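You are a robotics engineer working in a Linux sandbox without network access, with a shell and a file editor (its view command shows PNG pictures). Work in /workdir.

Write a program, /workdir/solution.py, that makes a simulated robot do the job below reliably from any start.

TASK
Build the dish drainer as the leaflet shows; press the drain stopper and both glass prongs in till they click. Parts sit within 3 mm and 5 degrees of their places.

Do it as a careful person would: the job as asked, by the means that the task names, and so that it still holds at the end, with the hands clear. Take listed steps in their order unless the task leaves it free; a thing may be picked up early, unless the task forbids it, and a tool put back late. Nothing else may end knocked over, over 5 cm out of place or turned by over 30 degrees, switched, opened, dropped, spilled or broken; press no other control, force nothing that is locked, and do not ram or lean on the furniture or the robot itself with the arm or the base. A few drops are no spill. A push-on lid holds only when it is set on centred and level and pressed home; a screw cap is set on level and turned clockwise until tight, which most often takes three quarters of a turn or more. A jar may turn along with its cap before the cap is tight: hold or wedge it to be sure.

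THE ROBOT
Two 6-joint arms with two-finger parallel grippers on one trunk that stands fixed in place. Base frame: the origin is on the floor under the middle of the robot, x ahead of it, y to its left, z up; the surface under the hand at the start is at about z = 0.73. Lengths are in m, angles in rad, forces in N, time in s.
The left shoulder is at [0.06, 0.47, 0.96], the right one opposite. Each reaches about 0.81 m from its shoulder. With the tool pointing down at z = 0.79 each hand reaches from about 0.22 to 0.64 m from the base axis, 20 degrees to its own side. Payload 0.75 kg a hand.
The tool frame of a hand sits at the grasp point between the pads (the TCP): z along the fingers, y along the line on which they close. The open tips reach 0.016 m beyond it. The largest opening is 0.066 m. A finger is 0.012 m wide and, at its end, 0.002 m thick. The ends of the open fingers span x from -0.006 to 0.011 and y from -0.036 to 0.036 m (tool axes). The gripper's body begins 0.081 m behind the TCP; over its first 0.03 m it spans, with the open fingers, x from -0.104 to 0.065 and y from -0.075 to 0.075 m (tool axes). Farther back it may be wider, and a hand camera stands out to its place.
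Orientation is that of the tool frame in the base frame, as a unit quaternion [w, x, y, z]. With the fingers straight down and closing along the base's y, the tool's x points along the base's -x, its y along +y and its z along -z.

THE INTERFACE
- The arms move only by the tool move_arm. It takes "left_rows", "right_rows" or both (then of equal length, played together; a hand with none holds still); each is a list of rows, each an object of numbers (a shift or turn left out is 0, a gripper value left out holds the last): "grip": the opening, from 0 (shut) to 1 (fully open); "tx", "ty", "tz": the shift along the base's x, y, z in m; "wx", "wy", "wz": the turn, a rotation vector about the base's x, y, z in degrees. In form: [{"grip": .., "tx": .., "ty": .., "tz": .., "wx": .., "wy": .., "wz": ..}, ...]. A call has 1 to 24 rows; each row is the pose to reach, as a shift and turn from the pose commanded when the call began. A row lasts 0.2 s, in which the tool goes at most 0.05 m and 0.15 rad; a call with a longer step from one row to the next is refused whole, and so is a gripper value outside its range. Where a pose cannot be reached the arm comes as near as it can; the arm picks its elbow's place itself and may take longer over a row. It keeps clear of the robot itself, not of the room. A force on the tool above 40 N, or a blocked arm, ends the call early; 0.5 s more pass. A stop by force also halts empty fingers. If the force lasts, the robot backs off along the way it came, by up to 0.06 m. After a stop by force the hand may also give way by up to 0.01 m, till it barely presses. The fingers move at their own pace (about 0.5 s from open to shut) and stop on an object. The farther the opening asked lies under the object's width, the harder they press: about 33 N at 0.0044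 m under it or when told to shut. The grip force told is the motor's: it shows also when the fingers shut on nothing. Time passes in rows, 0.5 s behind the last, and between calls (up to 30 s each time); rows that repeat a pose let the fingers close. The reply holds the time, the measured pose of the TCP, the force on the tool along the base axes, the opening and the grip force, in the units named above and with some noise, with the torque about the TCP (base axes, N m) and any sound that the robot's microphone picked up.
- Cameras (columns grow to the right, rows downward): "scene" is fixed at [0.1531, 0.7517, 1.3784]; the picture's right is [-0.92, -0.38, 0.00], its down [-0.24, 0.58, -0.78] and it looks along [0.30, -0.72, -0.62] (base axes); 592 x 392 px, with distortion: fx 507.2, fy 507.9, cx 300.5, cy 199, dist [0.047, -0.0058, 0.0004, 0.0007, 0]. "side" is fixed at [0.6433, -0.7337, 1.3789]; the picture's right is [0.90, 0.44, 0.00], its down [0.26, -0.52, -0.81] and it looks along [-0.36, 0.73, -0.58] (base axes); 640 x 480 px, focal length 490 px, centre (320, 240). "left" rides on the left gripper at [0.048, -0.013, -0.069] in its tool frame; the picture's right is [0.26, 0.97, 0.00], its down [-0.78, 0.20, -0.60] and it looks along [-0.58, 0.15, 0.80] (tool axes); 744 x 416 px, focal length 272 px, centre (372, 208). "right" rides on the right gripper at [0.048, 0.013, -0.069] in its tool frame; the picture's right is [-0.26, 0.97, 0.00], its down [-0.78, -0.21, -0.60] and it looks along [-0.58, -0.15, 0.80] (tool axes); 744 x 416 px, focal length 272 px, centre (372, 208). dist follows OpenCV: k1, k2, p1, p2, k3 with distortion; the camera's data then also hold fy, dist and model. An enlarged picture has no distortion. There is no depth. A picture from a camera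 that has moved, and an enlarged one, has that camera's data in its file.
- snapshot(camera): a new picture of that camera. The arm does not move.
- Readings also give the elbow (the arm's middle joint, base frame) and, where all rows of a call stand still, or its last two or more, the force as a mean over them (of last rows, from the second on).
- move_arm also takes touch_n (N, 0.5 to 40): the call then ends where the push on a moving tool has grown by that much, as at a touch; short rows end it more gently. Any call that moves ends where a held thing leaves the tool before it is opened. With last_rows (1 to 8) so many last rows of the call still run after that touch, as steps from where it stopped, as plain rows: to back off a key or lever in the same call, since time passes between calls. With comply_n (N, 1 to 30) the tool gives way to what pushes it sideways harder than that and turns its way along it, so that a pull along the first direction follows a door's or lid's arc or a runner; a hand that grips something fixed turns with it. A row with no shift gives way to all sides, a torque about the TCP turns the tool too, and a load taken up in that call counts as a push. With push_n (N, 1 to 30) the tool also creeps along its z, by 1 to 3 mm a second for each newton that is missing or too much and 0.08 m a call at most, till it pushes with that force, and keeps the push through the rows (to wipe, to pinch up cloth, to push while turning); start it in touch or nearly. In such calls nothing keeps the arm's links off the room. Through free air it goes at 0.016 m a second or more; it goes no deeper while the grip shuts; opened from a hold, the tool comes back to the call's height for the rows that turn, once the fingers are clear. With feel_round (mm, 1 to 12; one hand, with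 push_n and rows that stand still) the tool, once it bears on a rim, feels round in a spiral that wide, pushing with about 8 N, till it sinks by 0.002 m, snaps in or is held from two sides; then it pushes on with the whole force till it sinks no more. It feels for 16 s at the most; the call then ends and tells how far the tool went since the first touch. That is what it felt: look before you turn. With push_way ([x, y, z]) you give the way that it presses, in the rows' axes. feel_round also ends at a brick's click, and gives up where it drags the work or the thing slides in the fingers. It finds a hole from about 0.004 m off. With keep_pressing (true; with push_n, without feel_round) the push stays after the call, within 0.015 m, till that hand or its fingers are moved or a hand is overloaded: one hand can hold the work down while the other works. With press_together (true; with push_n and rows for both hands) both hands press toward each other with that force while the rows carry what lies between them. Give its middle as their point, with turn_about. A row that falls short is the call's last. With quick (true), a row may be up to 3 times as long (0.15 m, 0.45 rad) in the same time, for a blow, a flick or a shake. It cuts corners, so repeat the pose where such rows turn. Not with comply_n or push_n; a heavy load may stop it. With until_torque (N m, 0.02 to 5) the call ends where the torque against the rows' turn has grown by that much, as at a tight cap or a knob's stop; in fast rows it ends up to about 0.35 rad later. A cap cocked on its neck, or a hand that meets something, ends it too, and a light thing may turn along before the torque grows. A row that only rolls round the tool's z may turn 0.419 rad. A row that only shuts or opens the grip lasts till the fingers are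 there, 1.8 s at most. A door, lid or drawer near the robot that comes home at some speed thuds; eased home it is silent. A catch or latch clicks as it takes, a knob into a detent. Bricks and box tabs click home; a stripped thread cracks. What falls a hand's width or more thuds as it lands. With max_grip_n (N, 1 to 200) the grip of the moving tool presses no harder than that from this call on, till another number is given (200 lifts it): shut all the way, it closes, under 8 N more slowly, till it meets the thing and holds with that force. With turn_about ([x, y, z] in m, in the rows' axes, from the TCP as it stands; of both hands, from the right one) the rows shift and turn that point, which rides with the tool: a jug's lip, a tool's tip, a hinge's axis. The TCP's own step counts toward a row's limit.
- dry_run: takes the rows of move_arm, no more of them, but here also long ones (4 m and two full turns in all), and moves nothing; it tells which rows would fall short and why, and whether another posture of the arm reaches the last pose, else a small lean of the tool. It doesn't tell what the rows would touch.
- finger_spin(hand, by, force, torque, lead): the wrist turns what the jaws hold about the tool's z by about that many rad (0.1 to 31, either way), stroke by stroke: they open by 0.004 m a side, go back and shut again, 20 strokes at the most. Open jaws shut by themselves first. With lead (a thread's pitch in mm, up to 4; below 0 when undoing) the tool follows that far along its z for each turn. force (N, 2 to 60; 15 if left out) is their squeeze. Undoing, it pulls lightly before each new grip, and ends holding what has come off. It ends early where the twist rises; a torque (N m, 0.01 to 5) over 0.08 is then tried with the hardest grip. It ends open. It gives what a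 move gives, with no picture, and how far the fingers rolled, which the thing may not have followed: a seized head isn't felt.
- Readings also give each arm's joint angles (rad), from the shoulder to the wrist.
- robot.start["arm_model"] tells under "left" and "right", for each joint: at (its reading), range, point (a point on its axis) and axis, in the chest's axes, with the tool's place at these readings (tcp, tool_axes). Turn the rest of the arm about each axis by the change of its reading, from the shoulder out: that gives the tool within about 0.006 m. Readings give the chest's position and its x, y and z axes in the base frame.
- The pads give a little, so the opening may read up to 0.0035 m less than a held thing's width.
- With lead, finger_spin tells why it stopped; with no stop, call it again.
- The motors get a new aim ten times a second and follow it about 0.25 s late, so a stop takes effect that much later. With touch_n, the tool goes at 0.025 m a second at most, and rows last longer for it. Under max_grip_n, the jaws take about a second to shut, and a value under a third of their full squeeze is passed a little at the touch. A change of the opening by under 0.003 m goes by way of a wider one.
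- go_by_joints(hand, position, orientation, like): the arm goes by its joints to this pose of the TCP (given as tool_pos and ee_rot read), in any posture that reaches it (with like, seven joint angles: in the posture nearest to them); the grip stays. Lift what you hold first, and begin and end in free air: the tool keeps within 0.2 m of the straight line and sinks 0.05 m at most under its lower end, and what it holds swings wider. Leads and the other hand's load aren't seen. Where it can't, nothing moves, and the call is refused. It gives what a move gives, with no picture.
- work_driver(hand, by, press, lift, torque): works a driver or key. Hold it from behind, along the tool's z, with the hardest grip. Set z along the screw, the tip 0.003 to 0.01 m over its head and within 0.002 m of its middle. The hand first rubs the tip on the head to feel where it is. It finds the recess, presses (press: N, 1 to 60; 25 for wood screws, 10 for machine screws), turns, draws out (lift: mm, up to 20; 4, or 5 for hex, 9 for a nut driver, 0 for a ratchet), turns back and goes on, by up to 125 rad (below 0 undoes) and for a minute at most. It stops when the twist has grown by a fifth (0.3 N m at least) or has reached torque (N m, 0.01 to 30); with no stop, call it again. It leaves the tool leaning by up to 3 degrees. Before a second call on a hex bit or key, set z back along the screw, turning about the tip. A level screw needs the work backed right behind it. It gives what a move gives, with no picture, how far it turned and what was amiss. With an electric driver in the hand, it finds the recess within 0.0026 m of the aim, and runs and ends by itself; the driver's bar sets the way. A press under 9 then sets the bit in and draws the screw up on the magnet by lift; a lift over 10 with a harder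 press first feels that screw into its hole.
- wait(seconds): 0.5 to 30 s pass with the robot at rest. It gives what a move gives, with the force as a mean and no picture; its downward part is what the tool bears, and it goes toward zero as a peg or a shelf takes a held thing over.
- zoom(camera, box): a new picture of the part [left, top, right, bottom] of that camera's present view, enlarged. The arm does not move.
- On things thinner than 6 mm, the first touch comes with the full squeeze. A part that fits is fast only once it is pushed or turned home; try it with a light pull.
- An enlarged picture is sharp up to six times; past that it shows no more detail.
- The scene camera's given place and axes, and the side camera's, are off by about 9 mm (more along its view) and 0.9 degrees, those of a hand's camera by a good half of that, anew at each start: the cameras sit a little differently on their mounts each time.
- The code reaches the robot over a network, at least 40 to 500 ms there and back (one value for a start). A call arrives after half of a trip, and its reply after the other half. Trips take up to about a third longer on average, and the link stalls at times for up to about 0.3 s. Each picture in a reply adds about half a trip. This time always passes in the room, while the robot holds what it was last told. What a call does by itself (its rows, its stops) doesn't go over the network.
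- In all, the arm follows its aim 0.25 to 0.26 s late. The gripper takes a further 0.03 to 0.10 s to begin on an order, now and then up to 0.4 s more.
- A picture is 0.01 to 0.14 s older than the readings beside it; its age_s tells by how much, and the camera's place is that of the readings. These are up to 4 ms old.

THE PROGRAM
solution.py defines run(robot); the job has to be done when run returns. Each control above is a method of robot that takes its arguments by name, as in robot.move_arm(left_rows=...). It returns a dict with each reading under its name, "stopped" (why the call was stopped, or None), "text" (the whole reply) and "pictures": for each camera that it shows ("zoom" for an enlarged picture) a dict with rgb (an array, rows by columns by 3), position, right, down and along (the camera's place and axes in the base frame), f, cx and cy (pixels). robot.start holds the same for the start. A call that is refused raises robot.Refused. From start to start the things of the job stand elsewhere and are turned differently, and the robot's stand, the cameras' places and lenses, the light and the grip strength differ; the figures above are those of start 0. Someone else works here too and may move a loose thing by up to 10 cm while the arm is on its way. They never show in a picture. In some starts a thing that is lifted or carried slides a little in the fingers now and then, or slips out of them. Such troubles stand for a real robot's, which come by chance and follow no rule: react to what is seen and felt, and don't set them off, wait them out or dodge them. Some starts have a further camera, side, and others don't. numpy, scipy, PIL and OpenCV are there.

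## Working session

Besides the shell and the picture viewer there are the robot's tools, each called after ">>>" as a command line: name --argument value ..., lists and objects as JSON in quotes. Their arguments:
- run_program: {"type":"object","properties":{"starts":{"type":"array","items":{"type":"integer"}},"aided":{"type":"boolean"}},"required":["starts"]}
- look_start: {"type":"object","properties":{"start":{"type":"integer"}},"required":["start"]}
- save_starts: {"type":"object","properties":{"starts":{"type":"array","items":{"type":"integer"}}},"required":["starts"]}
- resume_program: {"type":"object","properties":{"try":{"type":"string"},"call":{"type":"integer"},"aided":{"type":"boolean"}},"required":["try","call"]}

Start 0 reads:
time_s: 0.0
left_tool_pos: [0.3323, 0.1225, 1.0256]
left_ee_rot: [-0.004, 0.0, 1.0, 0.005]
left_force: [0.8, -1.0, -0.1]
left_moment: [-0.01, 0.01, 0.0]
left_grip_width: 0.066
left_grip_force: 0.0
left_joint angles: [0.906, 0.297, 0.0, 1.288, 0.0, 1.571, 0.904]
left_elbow: [0.149, 0.356, 1.2299]
right_tool_pos: [0.3332, -0.12, 0.9966]
right_ee_rot: [-0.003, -0.001, 1.0, -0.004]
right_force: [0.1, -0.6, 0.9]
right_moment: [0.0, 0.0, -0.07]
right_grip_width: 0.066
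right_grip_force: 0.1
right_joint angles: [0.908, 0.307, 0.0, 1.37, -0.002, 1.475, 0.906]
right_elbow: [0.151, -0.354, 1.2279]
chest position: [0.0, -0.0, 0.9599]
chest axes: [[1.0, 0.0, 0.0], [0.0, 1.0, 0.0], [0.0, 0.0, 1.0]]
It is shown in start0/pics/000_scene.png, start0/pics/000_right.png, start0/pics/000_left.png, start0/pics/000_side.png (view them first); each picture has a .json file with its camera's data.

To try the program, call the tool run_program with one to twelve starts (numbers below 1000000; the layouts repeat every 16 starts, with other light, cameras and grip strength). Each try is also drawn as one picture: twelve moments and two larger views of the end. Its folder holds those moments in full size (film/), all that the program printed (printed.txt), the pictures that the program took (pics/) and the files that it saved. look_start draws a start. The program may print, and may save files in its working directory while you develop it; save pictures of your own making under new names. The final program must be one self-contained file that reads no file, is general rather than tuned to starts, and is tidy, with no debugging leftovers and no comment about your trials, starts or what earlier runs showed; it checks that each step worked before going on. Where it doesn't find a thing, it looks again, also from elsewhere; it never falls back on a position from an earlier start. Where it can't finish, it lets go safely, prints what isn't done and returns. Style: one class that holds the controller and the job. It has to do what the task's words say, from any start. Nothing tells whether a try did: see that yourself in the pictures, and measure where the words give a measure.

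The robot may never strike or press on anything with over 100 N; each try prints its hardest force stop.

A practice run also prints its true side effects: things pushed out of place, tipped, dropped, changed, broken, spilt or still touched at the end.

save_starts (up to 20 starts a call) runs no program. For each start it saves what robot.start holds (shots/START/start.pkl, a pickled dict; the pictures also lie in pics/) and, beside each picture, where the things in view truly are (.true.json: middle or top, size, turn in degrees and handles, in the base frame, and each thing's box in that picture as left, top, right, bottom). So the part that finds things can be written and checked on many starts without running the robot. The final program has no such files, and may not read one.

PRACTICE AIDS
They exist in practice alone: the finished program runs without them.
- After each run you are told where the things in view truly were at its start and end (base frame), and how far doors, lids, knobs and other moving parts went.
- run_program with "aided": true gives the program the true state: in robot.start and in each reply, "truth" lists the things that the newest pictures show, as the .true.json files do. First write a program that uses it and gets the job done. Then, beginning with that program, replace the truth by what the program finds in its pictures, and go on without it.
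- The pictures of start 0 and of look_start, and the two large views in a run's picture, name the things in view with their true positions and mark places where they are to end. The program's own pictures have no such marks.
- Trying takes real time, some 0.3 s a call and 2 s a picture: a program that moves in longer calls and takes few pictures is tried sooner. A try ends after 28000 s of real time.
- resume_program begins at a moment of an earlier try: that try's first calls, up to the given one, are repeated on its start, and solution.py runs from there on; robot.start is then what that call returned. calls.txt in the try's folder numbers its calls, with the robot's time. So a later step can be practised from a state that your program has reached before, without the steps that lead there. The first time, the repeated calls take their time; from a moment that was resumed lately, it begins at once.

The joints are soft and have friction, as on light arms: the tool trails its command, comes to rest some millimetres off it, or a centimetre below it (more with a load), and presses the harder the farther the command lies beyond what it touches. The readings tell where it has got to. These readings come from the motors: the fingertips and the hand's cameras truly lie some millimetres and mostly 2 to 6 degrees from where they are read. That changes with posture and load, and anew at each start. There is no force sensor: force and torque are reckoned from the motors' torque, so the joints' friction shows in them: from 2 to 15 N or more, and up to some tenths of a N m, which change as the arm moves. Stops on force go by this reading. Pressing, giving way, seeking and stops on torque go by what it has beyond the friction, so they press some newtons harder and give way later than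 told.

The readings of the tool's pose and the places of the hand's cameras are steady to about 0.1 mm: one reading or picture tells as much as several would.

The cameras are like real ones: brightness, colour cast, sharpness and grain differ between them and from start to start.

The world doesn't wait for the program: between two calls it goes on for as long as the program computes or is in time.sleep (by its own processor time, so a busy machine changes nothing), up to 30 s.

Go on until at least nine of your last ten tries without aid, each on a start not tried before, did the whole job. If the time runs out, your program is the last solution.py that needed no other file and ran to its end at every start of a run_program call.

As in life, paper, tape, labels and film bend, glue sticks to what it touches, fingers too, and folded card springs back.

```bash
cd /workdir; ls -laR . | head -50; for f in start0/pics/*.json; do echo $f; cat $f; echo; done; nproc; free -g; python3 -c "import cv2, scipy, numpy; print(cv2.__version__, scipy.__version__, numpy.__version__)"; pip list 2>/dev/null
```

```text
.:
total 16
drwxr-xr-x  4 agent agent 4096 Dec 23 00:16 .
drwxr-xr-x 22 root  root  4096 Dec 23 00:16 ..
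drwxr-xr-x  2 agent agent 4096 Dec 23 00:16 pics
drwxr-xr-x  3 agent agent 4096 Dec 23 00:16 start0

./pics:
total 8
drwxr-xr-x 2 agent agent 4096 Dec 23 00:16 .
drwxr-xr-x 4 agent agent 4096 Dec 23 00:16 ..

./start0:
total 12
drwxr-xr-x 3 agent agent 4096 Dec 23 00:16 .
drwxr-xr-x 4 agent agent 4096 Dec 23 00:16 ..
drwxr-xr-x 2 agent agent 4096 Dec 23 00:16 pics

./start0/pics:
total 1664
drwxr-xr-x 2 agent agent   4096 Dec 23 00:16 .
drwxr-xr-x 3 agent agent   4096 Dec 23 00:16 ..
-rw-r--r-- 1 agent agent    198 Jan  1  1970 000_left.json
-rw-r--r-- 1 agent agent 463952 Jan  1  1970 000_left.png
-rw-r--r-- 1 agent agent    201 Jan  1  1970 000_right.json
-rw-r--r-- 1 agent agent 360986 Jan  1  1970 000_right.png
-rw-r--r-- 1 agent agent    276 Jan  1  1970 000_scene.json
-rw-r--r-- 1 agent agent 352400 Jan  1  1970 000_scene.png
-rw-r--r-- 1 agent agent    195 Jan  1  1970 000_side.json
-rw-r--r-- 1 agent agent 488211 Jan  1  1970 000_side.png
start0/pics/000_left.json
{"position": [0.2857, 0.1088, 1.0949], "right": [-0.2568, 0.9663, 0.0127], "down": [0.7804, 0.1996, 0.5926], "along": [0.5701, 0.1621, -0.8055], "f": 272.3, "cx": 372.0, "cy": 208.0, "age_s": 0.095}
start0/pics/000_right.json
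{"position": [0.2861, -0.1072, 1.0657], "right": [0.2531, 0.9674, -0.0098], "down": [0.7789, -0.1978, 0.5951], "along": [0.5738, -0.1583, -0.8036], "f": 272.3, "cx": 372.0, "cy": 208.0, "age_s": 0.084}
start0/pics/000_scene.json
{"position": [0.1531, 0.7517, 1.3784], "right": [-0.9248, -0.3804, 0.0], "down": [-0.2369, 0.5759, -0.7824], "along": [0.2976, -0.7236, -0.6227], "f": 507.2, "cx": 300.5, "cy": 199.0, "fy": 507.9, "dist": [0.047, -0.0058, 0.0004, 0.0007, 0], "model": "radial", "age_s": 0.083}
start0/pics/000_side.json
{"position": [0.6433, -0.7337, 1.3789], "right": [0.897, 0.442, 0.0], "down": [0.257, -0.5214, -0.8137], "along": [-0.3597, 0.7299, -0.5813], "f": 489.7, "cx": 320.0, "cy": 240.0, "age_s": 0.099}
2
               total        used        free      shared  buff/cache   available
Mem:               3           0           3           0           0           3
Swap:              0           0           0
4.12.0 1.16.1 2.3.5
```

View /workdir/start0/pics/000_scene.png

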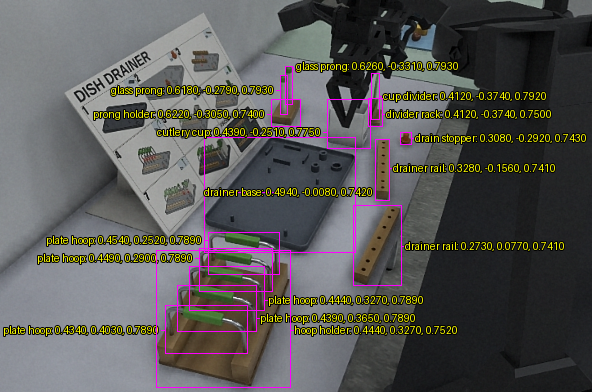

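View /workdir/start0/pics/000_right.png

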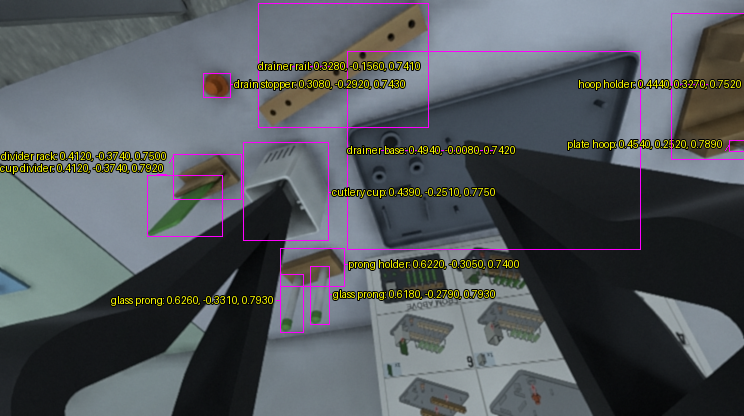

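View /workdir/start0/pics/000_left.png

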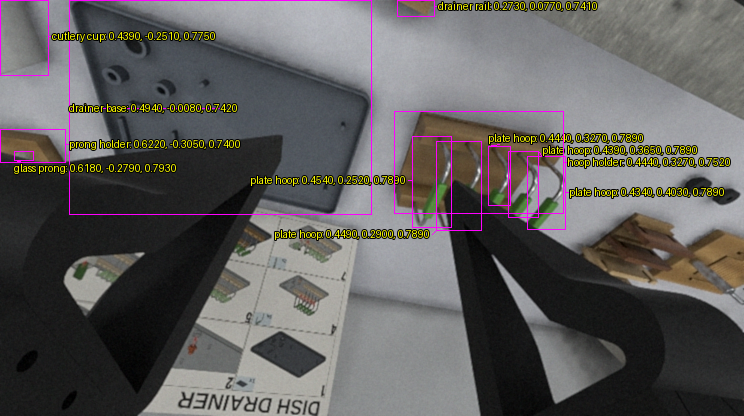

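View /workdir/start0/pics/000_side.png

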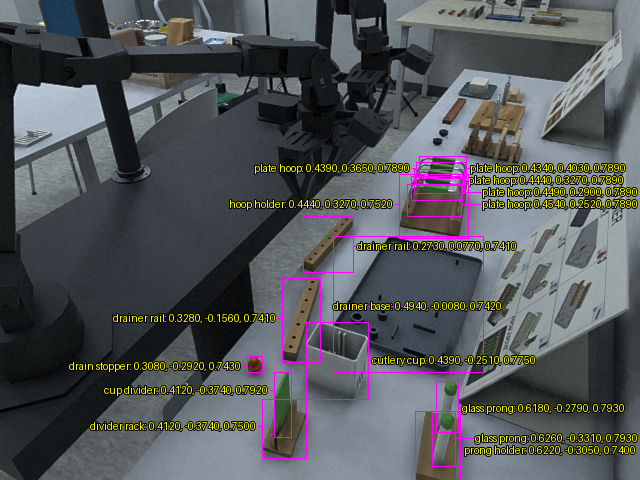

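```bash
cd /workdir; cat > solution.py <<'EOF'
import numpy as np, pickle
from PIL import Image
def run(robot):
    s = robot.start
    print({k: v for k, v in s.items() if k not in ('pictures',)})
    print([m for m in dir(robot) if not m.startswith('_')])
    def z(cam, box, name):
        r = robot.zoom(camera=cam, box=box)
        p = r['pictures']['zoom']
        print(name, p['rgb'].shape, {k: v for k, v in p.items() if k != 'rgb'}, r['text'])
        Image.fromarray(p['rgb']).save(name + '.png')
    z('scene', [60, 10, 280, 240], 'leaf')
    z('scene', [70, 60, 170, 160], 'leaf1')
    z('scene', [140, 30, 240, 130], 'leaf2')
    z('scene', [110, 120, 210, 220], 'leaf3')
    z('scene', [170, 80, 270, 180], 'leaf4')
    z('scene', [200, 120, 360, 260], 'base')
    z('scene', [150, 225, 300, 390], 'hoops')
    z('side', [470, 200, 640, 400], 'sleaf')
    z('side', [330, 230, 490, 380], 'sbase')
    z('side', [240, 310, 380, 470], 'scup')
    z('right', [370, 230, 620, 416], 'rleaf')
    z('left', [140, 200, 370, 416], 'lleaf')
EOF
```

```text
(no output)
```

>>> run_program --starts '[0]' --aided true

```text
start 0: the program ran to its end; ended at 6 s after 12 calls; force stops 0; side effects: none; picture: runs/001_start0/film.png
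truly, at the start (base frame, m): drainer base middle [0.494, -0.008, 0.742], turned -89.0 degrees; drainer rail middle [0.273, 0.077, 0.741], turned -92.0 degrees; drainer rail middle [0.328, -0.156, 0.741], turned -76.0 degrees; plate hoop middle [0.434, 0.403, 0.789], turned -82.0 degrees; plate hoop middle [0.439, 0.365, 0.789], turned -82.0 degrees; plate hoop middle [0.444, 0.327, 0.789], turned -82.0 degrees; plate hoop middle [0.449, 0.29, 0.789], turned -82.0 degrees; plate hoop middle [0.454, 0.252, 0.789], turned -82.0 degrees; cutlery cup middle [0.439, -0.251, 0.775], turned -87.0 degrees; cup divider middle [0.412, -0.374, 0.792], turned -81.0 degrees; glass prong middle [0.618, -0.279, 0.793], turned 99.0 degrees; glass prong middle [0.626, -0.331, 0.793], turned 99.0 degrees; drain stopper middle [0.308, -0.292, 0.743], turned -37.0 degrees; hoop holder middle [0.444, 0.327, 0.752], turned -82.0 degrees; divider rack middle [0.412, -0.374, 0.75], turned -81.0 degrees; prong holder middle [0.622, -0.305, 0.74], turned -81.0 degrees
truly, at the end (base frame, m): drainer base middle [0.494, -0.008, 0.742], turned -89.0 degrees; drainer rail middle [0.273, 0.077, 0.741], turned -92.0 degrees; drainer rail middle [0.328, -0.156, 0.741], turned -76.0 degrees; plate hoop middle [0.434, 0.403, 0.789], turned -82.0 degrees; plate hoop middle [0.439, 0.365, 0.789], turned -82.0 degrees; plate hoop middle [0.444, 0.327, 0.789], turned -82.0 degrees; plate hoop middle [0.449, 0.29, 0.789], turned -82.0 degrees; plate hoop middle [0.454, 0.252, 0.789], turned -82.0 degrees; cutlery cup middle [0.439, -0.251, 0.775], turned -87.0 degrees; cup divider middle [0.412, -0.374, 0.792], turned -81.0 degrees; glass prong middle [0.618, -0.279, 0.793], turned 99.0 degrees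; glass prong middle [0.626, -0.331, 0.793], turned 99.0 degrees; drain stopper middle [0.308, -0.292, 0.743], turned -37.0 degrees; hoop holder middle [0.444, 0.327, 0.752], turned -82.0 degrees; divider rack middle [0.412, -0.374, 0.75], turned -81.0 degrees; prong holder middle [0.622, -0.305, 0.74], turned -81.0 degrees
6227]), 'f': 1997.7, 'cx': 846.7, 'cy': 310.1, 'age_s': 0.083} 3.94 times; it has an f, cx and cy of its own
leaf4 (393, 592, 3) {'position': array([0.1531, 0.7517, 1.3784]), 'right': array([-0.9248, -0.3804,  0.    ]), 'down': array([-0.2369,  0.5759, -0.7824]), 'along': array([ 0.2976, -0.7236, -0.6227]), 'f': 1999.3, 'cx': 612.4, 'cy': 467.1, 'age_s': 0.108} 3.94 times; it has an f, cx and cy of its own
base (393, 592, 3) {'position': array([0.1531, 0.7517, 1.3784]), 'right': array([-0.9248, -0.3804,  0.    ]), 'down': array([-0.2369,  0.5759, -0.7824]), 'along': array([ 0.2976, -0.7236, -0.6227]), 'f': 1425.2, 'cx': 353.4, 'cy': 221.4, 'age_s': 0.107} 2.81 times; it has an f, cx and cy of its own
hoops (393, 592, 3) {'position': array([0.1531, 0.7517, 1.3784]), 'right': array([-0.9248, -0.3804,  0.    ]), 'down': array([-0.2369,  0.5759, -0.7824]), 'along': array([ 0.2976, -0.7236, -0.6227]), 'f': 1217.5, 'cx': 476.5, 'cy': -62.2, 'age_s': 0.096} 2.40 times; it has an f, cx and cy of its own
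sleaf (480, 640, 3) {'position': array([ 0.6433, -0.7337,  1.3789]), 'right': array([0.897, 0.442, 0.   ]), 'down': array([ 0.257 , -0.5214, -0.8137]), 'along': array([-0.3597,  0.7299, -0.5813]), 'f': 1175.3, 'cx': -128.0, 'cy': 96.0, 'age_s': 0.104} 2.40 times; it has an f, cx and cy of its own
sbase (480, 640, 3) {'position': array([ 0.6433, -0.7337,  1.3789]), 'right': array([0.897, 0.442, 0.   ]), 'down': array([ 0.257 , -0.5214, -0.8137]), 'along': array([-0.3597,  0.7299, -0.5813]), 'f': 1567.1, 'cx': 32.0, 'cy': 32.0, 'age_s': 0.11} 3.20 times; it has an f, cx and cy of its own
scup (480, 640, 3) {'position': array([ 0.6433, -0.7337,  1.3789]), 'right': array([0.897, 0.442, 0.   ]), 'down': array([ 0.257 , -0.5214, -0.8137]), 'along': array([-0.3597,  0.7299, -0.5813]), 'f': 1469.2, 'cx': 350.0, 'cy': -210.0, 'age_s': 0.099} 3.00 times; it has an f, cx and cy of its own
rleaf (416, 744, 3) {'position': array([ 0.2862, -0.1071,  1.066 ]), 'right': array([ 0.2532,  0.9674, -0.0099]), 'down': array([ 0.7788, -0.1978,  0.5953]), 'along': array([ 0.5739, -0.1584, -0.8035]), 'f': 609.0, 'cx': 96.9, 'cy': -49.2, 'age_s': 0.093} 2.24 times; it has an f, cx and cy of its own
lleaf (416, 744, 3) {'position': array([0.2856, 0.1088, 1.0951]), 'right': array([-0.2564,  0.9665,  0.0132]), 'down': array([0.7803, 0.1989, 0.593 ]), 'along': array([ 0.5705,  0.1624, -0.8051]), 'f': 524.4, 'cx': 597.3, 'cy': 15.4, 'age_s': 0.099} 1.93 times; it has an f, cx and cy of its own
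```

>>> save_starts --starts '[0,1,2,3,4,5,6,7,8,9,10,11,12,13,14,15]'

```text
shots/0: start.pkl, pics/000_scene.true.json, pics/000_right.true.json, pics/000_left.true.json, pics/000_side.true.json
shots/1: start.pkl, pics/000_scene.true.json, pics/000_right.true.json, pics/000_left.true.json, pics/000_side.true.json
shots/2: start.pkl, pics/000_scene.true.json, pics/000_right.true.json, pics/000_left.true.json, pics/000_side.true.json
shots/3: start.pkl, pics/000_scene.true.json, pics/000_right.true.json, pics/000_left.true.json, pics/000_side.true.json
shots/4: start.pkl, pics/000_scene.true.json, pics/000_right.true.json, pics/000_left.true.json, pics/000_side.true.json
shots/5: start.pkl, pics/000_scene.true.json, pics/000_right.true.json, pics/000_left.true.json, pics/000_side.true.json
shots/6: start.pkl, pics/000_scene.true.json, pics/000_right.true.json, pics/000_left.true.json, pics/000_side.true.json
shots/7: start.pkl, pics/000_scene.true.json, pics/000_right.true.json, pics/000_left.true.json, pics/000_side.true.json
shots/8: start.pkl, pics/000_scene.true.json, pics/000_right.true.json, pics/000_left.true.json, pics/000_side.true.json
shots/9: start.pkl, pics/000_scene.true.json, pics/000_right.true.json, pics/000_left.true.json, pics/000_side.true.json
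shots/10: start.pkl, pics/000_scene.true.json, pics/000_right.true.json, pics/000_left.true.json, pics/000_side.true.json
shots/11: start.pkl, pics/000_scene.true.json, pics/000_right.true.json, pics/000_left.true.json, pics/000_side.true.json
shots/12: start.pkl, pics/000_scene.true.json, pics/000_right.true.json, pics/000_left.true.json, pics/000_side.true.json
shots/13: start.pkl, pics/000_scene.true.json, pics/000_right.true.json, pics/000_left.true.json, pics/000_side.true.json
shots/14: start.pkl, pics/000_scene.true.json, pics/000_right.true.json, pics/000_left.true.json, pics/000_side.true.json
shots/15: start.pkl, pics/000_scene.true.json, pics/000_right.true.json, pics/000_left.true.json, pics/000_side.true.json
```

```bash
cd /workdir; ls -R runs/001_start0 shots/0; head -c 7000 runs/001_start0/printed.txt; echo; cat shots/0/pics/000_scene.true.json
```

```text
runs/001_start0:
base.png
calls.txt
film
film.png
hoops.png
leaf.png
leaf1.png
leaf2.png
leaf3.png
leaf4.png
lleaf.png
pics
printed.txt
rleaf.png
sbase.png
scup.png
sleaf.png
solution.py

runs/001_start0/film:
00_0s.png
01_0s.png
02_0s.png
03_5s.png
04_5s.png
05_5s.png
06_5s.png
07_5s.png
08_5s.png
09_6s.png
10_6s.png
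11_6s.png

runs/001_start0/pics:
000_left.json
000_left.png
000_right.json
000_right.png
000_scene.json
000_scene.png
000_side.json
000_side.png
001_zoom.json
001_zoom.png
002_zoom.json
002_zoom.png
003_zoom.json
003_zoom.png
004_zoom.json
004_zoom.png
005_zoom.json
005_zoom.png
006_zoom.json
006_zoom.png
007_zoom.json
007_zoom.png
008_zoom.json
008_zoom.png
009_zoom.json
009_zoom.png
010_zoom.json
010_zoom.png
011_zoom.json
011_zoom.png
012_zoom.json
012_zoom.png

shots/0:
pics
start.pkl

shots/0/pics:
000_left.json
000_left.png
000_left.true.json
000_right.json
000_right.png
000_right.true.json
000_scene.json
000_scene.png
000_scene.true.json
000_side.json
000_side.png
000_side.true.json
{'stopped': None, 'text': 'time_s: 0.0\nleft_tool_pos: [0.3323, 0.1225, 1.0256]\nleft_ee_rot: [-0.004, 0.0, 1.0, 0.005]\nleft_force: [0.8, -1.0, -0.1]\nleft_moment: [-0.01, 0.01, 0.0]\nleft_grip_width: 0.066\nleft_grip_force: 0.0\nleft_joint angles: [0.906, 0.297, 0.0, 1.288, 0.0, 1.571, 0.904]\nleft_elbow: [0.149, 0.356, 1.2299]\nright_tool_pos: [0.3332, -0.12, 0.9966]\nright_ee_rot: [-0.003, -0.001, 1.0, -0.004]\nright_force: [0.1, -0.6, 0.9]\nright_moment: [0.0, 0.0, -0.07]\nright_grip_width: 0.066\nright_grip_force: 0.1\nright_joint angles: [0.908, 0.307, 0.0, 1.37, -0.002, 1.475, 0.906]\nright_elbow: [0.151, -0.354, 1.2279]\nchest position: [0.0, -0.0, 0.9599]\nchest axes: [[1.0, 0.0, 0.0], [0.0, 1.0, 0.0], [0.0, 0.0, 1.0]]', 'time_s': 0.0, 'left_tool_pos': [0.3323, 0.1225, 1.0256], 'left_ee_rot': [-0.004, 0.0, 1.0, 0.005], 'left_force': [0.8, -1.0, -0.1], 'left_moment': [-0.01, 0.01, 0.0], 'left_grip_width': 0.066, 'left_grip_force': 0.0, 'left_joint angles': [0.906, 0.297, 0.0, 1.288, 0.0, 1.571, 0.904], 'left_elbow': [0.149, 0.356, 1.2299], 'right_tool_pos': [0.3332, -0.12, 0.9966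], 'right_ee_rot': [-0.003, -0.001, 1.0, -0.004], 'right_force': [0.1, -0.6, 0.9], 'right_moment': [0.0, 0.0, -0.07], 'right_grip_width': 0.066, 'right_grip_force': 0.1, 'right_joint angles': [0.908, 0.307, 0.0, 1.37, -0.002, 1.475, 0.906], 'right_elbow': [0.151, -0.354, 1.2279], 'chest position': [0.0, -0.0, 0.9599], 'chest axes': [[1.0, 0.0, 0.0], [0.0, 1.0, 0.0], [0.0, 0.0, 1.0]], 'truth': [{'name': 'drainer base', 'centre': [0.494, -0.008, 0.742], 'size': [0.32, 0.21, 0.024], 'yaw': -89.0, 'tilt': 0, 'foot_top_z': [0.73, 0.754]}, {'name': 'drainer rail', 'centre': [0.273, 0.077, 0.741], 'size': [0.196, 0.024, 0.022], 'yaw': -92.0, 'tilt': 0, 'foot_top_z': [0.73, 0.752]}, {'name': 'drainer rail', 'centre': [0.328, -0.156, 0.741], 'size': [0.196, 0.024, 0.022], 'yaw': -76.0, 'tilt': 0, 'foot_top_z': [0.73, 0.752]}, {'name': 'plate hoop', 'centre': [0.434, 0.403, 0.789], 'size': [0.012, 0.117, 0.102], 'yaw': -82.0, 'tilt': 0, 'foot_top_z': [0.738, 0.84]}, {'name': 'plate hoop', 'centre': [0.439, 0.365, 0.789], 'size': [0.012, 0.117, 0.102], 'yaw': -82.0, 'tilt': 0, 'foot_top_z': [0.738, 0.84]}, {'name': 'plate hoop', 'centre': [0.444, 0.327, 0.789], 'size': [0.012, 0.117, 0.102], 'yaw': -82.0, 'tilt': 0, 'foot_top_z': [0.738, 0.84]}, {'name': 'plate hoop', 'centre': [0.449, 0.29, 0.789], 'size': [0.012, 0.117, 0.102], 'yaw': -82.0, 'tilt': 0, 'foot_top_z': [0.738, 0.84]}, {'name': 'plate hoop', 'centre': [0.454, 0.252, 0.789], 'size': [0.012, 0.117, 0.102], 'yaw': -82.0, 'tilt': 0, 'foot_top_z': [0.738, 0.84]}, {'name': 'cutlery cup', 'centre': [0.439, -0.251, 0.775], 'size': [0.056, 0.084, 0.09], 'yaw': -87.0, 'tilt': 0, 'foot_top_z': [0.73, 0.82]}, {'name': 'cup divider', 'centre': [0.412, -0.374, 0.792], 'size': [0.049, 0.004, 0.105], 'yaw': -81.0, 'tilt': 0, 'foot_top_z':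 [0.74, 0.845]}, {'name': 'glass prong', 'centre': [0.618, -0.279, 0.793], 'size': [0.016, 0.016, 0.114], 'yaw': 99.0, 'tilt': 0, 'foot_top_z': [0.736, 0.85]}, {'name': 'glass prong', 'centre': [0.626, -0.331, 0.793], 'size': [0.016, 0.016, 0.114], 'yaw': 99.0, 'tilt': 0, 'foot_top_z': [0.736, 0.85]}, {'name': 'drain stopper', 'centre': [0.308, -0.292, 0.743], 'size': [0.025, 0.025, 0.027], 'yaw': -37.0, 'tilt': 0, 'foot_top_z': [0.73, 0.757]}, {'name': 'hoop holder', 'centre': [0.444, 0.327, 0.752], 'size': [0.2, 0.14, 0.044], 'yaw': -82.0, 'tilt': 0, 'foot_top_z': [0.73, 0.774]}, {'name': 'divider rack', 'centre': [0.412, -0.374, 0.75], 'size': [0.07, 0.044, 0.04], 'yaw': -81.0, 'tilt': 0, 'foot_top_z': [0.73, 0.77]}, {'name': 'prong holder', 'centre': [0.622, -0.305, 0.74], 'size': [0.1, 0.05, 0.02], 'yaw': -81.0, 'tilt': 0, 'foot_top_z': [0.73, 0.75]}], 'arm_model': {'left': {'at': [0.90617, 0.29636, 0.0, 1.28893, 0.0007, 1.57115, 0.90495], 'range': [[-3.05433, 3.05433], [-1.81514, 1.22173], [0.0, 0.0], [0.03491, 3.10669], [-3.05433, 3.05433], [-1.8326, 2.19911], [-3.05433, 3.05433]], 'point': [[0.06, 0.47, -0.048], [0.06, 0.47, 0.0], [0.06, 0.47, 0.0], [0.1492, 0.3562, 0.2695], [0.2725, 0.1988, 0.2666], [0.3342, 0.1201, 0.2652], [0.3332, 0.1213, 0.1605]], 'axis': [[0.0, 0.0, -1.0], [0.7871, 0.6168, 0.0], [0.0, 0.0, 0.0], [0.7871, 0.6168, 0.0], [-0.6167, 0.7871, 0.0145], [0.7871, 0.6168, -0.0007], [0.0096, -0.0112, 0.9999]], 'slides': [False, False, False, False, False, False, False], 'tcp': [0.3323, 0.1223, 0.0655], 'tool_axes': [[-1.0, 0.0004, 0.0089], [0.0005, 0.9999, 0.0112], [-0.0088, 0.0112, -0.9999]]}, 'right': {'at': [0.90809, 0.307, 0.0, 1.36956, -0.00087, 1.47533, 0.90565], 'range': [[-3.05433, 3.05433], [-1.81514, 1.22173], [0.0, 0.0], [0.03491, 3.10669],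 [-3.05433, 3.05433], [-1.8326, 2.19911], [-3.05433, 3.05433]], 'point': [[0.06, -0.47, -0.0481], [0.06, -0.47, 0.0], [0.06, -0.47, 0.0], [0.1507, -0.3538, 0.268], [0.273, -0.197, 0.2469], [0.3342, -0.1186, 0.2363], [0.3336, -0.1195, 0.1316]], 'axis': [[0.0, 0.0, 1.0], [-0.7884, 0.6152, 0.0], [0.0, 0.0, 0.0], [-0.7884, 0.6152, 0.0], [0.6118, 0.784, -0.1055], [-0.7884, 0.6151, -0.0009], [-0.0056, -0.0086, -0.9999]], 'slides': [False, False, False, False, False, False, False], 'tcp': [0.3332, -0.1203, 0.0366], 'tool_axes': [[-1.0, -0.0018, 0.0048], [-0.0018, 1.0, -0.0086], [-0.0048, -0.0086, -1.0]]}}}
['Refused', 'start']
leaf (393, 592, 3) {'position': array([0.1531, 0.7517, 1.3784]), 'right': array([-0.9248, -0.3804,  0.    ]), 'down': array([-0.2369,  0.5759, -0.7824]), 'along': array([ 0.2976, -0.7236, -0.6227]), 'f': 871.2, 'cx': 514.1, 'cy': 322.1, 'age_s': 0.099} 1.72 times; it has an f, cx and cy of its own
leaf1 (393, 592, 3) {'position': array([0.1531, 0.7517, 1.3784]), 'right': array([-0.9248, -0.3804,  0.    ]), 'down': array([-0.2369,  0.5759, -0.7824]), 'along': array([ 0.2976, -0.7236, -0.6227]), 'f': 2004.2, 'cx': 1003.8, 'cy': 545.1, 'age_s': 0.081} 3.95 times; it has an f, cx and cy of its own
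leaf2 (393, 592, 3) {'position': array([0.1531, 0.7517, 1.3784]), 'right': array([-0.9248, -0.3804,  0.    ]), 'down': array([-0.2369,  0.5759, -0.7824]), 'along': array([ 0.2976, -0.7236, -0.6227]), 'f': 2004.2, 'cx': 730.6, 'cy': 663.4, 'age_s': 0.097} 3.95 times; it has an f, cx and cy of its own
leaf3 (393, 592, 3) {'position': array([0.1531, 0.7517, 1.3784]), 'right': array([-0.9248, -0.3804,  0.    ]), 'down': array([-0.2369,  0.5759, -0.7824]), 'along': array([ 0.2976, -0.7236, -0.6227]), 'f': 1997.7, 'cx': 846.7, 'cy': 310.1, 'age_s': 0.083} 3.94 times; it has an f, cx and cy of its own
leaf4 (393, 592, 3) {'position': array([0.1531, 0.7517, 1.3784]), 'right': array([-0.9248, -0.3804,  0.    ]), 'down': array([-0.2369,  0.5759, -0.7824]), 'along': array([ 0.2976, -0.7236, -0.6227]), 'f': 1999.3, 'cx': 612.4, 'cy': 467.1, 'age_s': 0.108} 3.94 times; it has an f, cx and cy of its own
base (393, 592, 3) {'position': array([0.1531, 0.7517, 1.3784]), 'right': array([-0.9248, -0.3804,  0.    ]), 'down': array([-0.2369,  0.5759, -0.7824]), 'a
{"time_s": 0.0, "things": [{"name": "drainer base", "centre": [0.494, -0.008, 0.742], "size": [0.32, 0.21, 0.024], "yaw": -89.0, "tilt": 0, "foot_top_z": [0.73, 0.754], "box": [204, 137, 355, 252]}, {"name": "drainer rail", "centre": [0.273, 0.077, 0.741], "size": [0.196, 0.024, 0.022], "yaw": -92.0, "tilt": 0, "foot_top_z": [0.73, 0.752], "box": [353, 205, 401, 285]}, {"name": "drainer rail", "centre": [0.328, -0.156, 0.741], "size": [0.196, 0.024, 0.022], "yaw": -76.0, "tilt": 0, "foot_top_z": [0.73, 0.752], "box": [375, 139, 389, 200]}, {"name": "plate hoop", "centre": [0.434, 0.403, 0.789], "size": [0.012, 0.117, 0.102], "yaw": -82.0, "tilt": 0, "foot_top_z": [0.738, 0.84], "box": [165, 305, 247, 353]}, {"name": "plate hoop", "centre":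 [0.439, 0.365, 0.789], "size": [0.012, 0.117, 0.102], "yaw": -82.0, "tilt": 0, "foot_top_z": [0.738, 0.84], "box": [177, 285, 256, 331]}, {"name": "plate hoop", "centre": [0.444, 0.327, 0.789], "size": [0.012, 0.117, 0.102], "yaw": -82.0, "tilt": 0, "foot_top_z": [0.738, 0.84], "box": [189, 266, 264, 310]}, {"name": "plate hoop", "centre": [0.449, 0.29, 0.789], "size": [0.012, 0.117, 0.102], "yaw": -82.0, "tilt": 0, "foot_top_z": [0.738, 0.84], "box": [199, 248, 272, 291]}, {"name": "plate hoop", "centre": [0.454, 0.252, 0.789], "size": [0.012, 0.117, 0.102], "yaw": -82.0, "tilt": 0, "foot_top_z": [0.738, 0.84], "box": [208, 232, 279, 274]}, {"name": "cutlery cup", "centre": [0.439, -0.251, 0.775], "size": [0.056, 0.084, 0.09], "yaw": -87.0, "tilt": 0, "foot_top_z": [0.73, 0.82], "box": [327, 99, 370, 148]}, {"name": "cup divider", "centre": [0.412, -0.374, 0.792], "size": [0.049, 0.004, 0.105], "yaw": -81.0, "tilt": 0, "foot_top_z": [0.74, 0.845], "box": [371, 73, 379, 119]}, {"name": "glass prong", "centre": [0.618, -0.279, 0.793], "size": [0.016, 0.016, 0.114], "yaw": 99.0, "tilt": 0, "foot_top_z": [0.736, 0.85], "box": [280, 75, 287, 114]}, {"name": "glass prong", "centre": [0.626, -0.331, 0.793], "size": [0.016, 0.016, 0.114], "yaw": 99.0, "tilt": 0, "foot_top_z": [0.736, 0.85], "box": [285, 66, 292, 104]}, {"name": "drain stopper", "centre": [0.308, -0.292, 0.743], "size": [0.025, 0.025, 0.027], "yaw": -37.0, "tilt": 0, "foot_top_z": [0.73, 0.757], "box": [400, 132, 411, 144]}, {"name": "hoop holder", "centre": [0.444, 0.327, 0.752], "size": [0.2, 0.14, 0.044], "yaw": -82.0, "tilt": 0, "foot_top_z": [0.73, 0.774], "box": [156, 250, 290, 387]}, {"name": "divider rack", "centre": [0.412, -0.374, 0.75], "size": [0.07, 0.044, 0.04], "yaw": -81.0, "tilt": 0, "foot_top_z":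 [0.73, 0.77], "box": [368, 98, 382, 126]}, {"name": "prong holder", "centre": [0.622, -0.305, 0.74], "size": [0.1, 0.05, 0.02], "yaw": -81.0, "tilt": 0, "foot_top_z": [0.73, 0.75], "box": [271, 99, 300, 126]}]}
```

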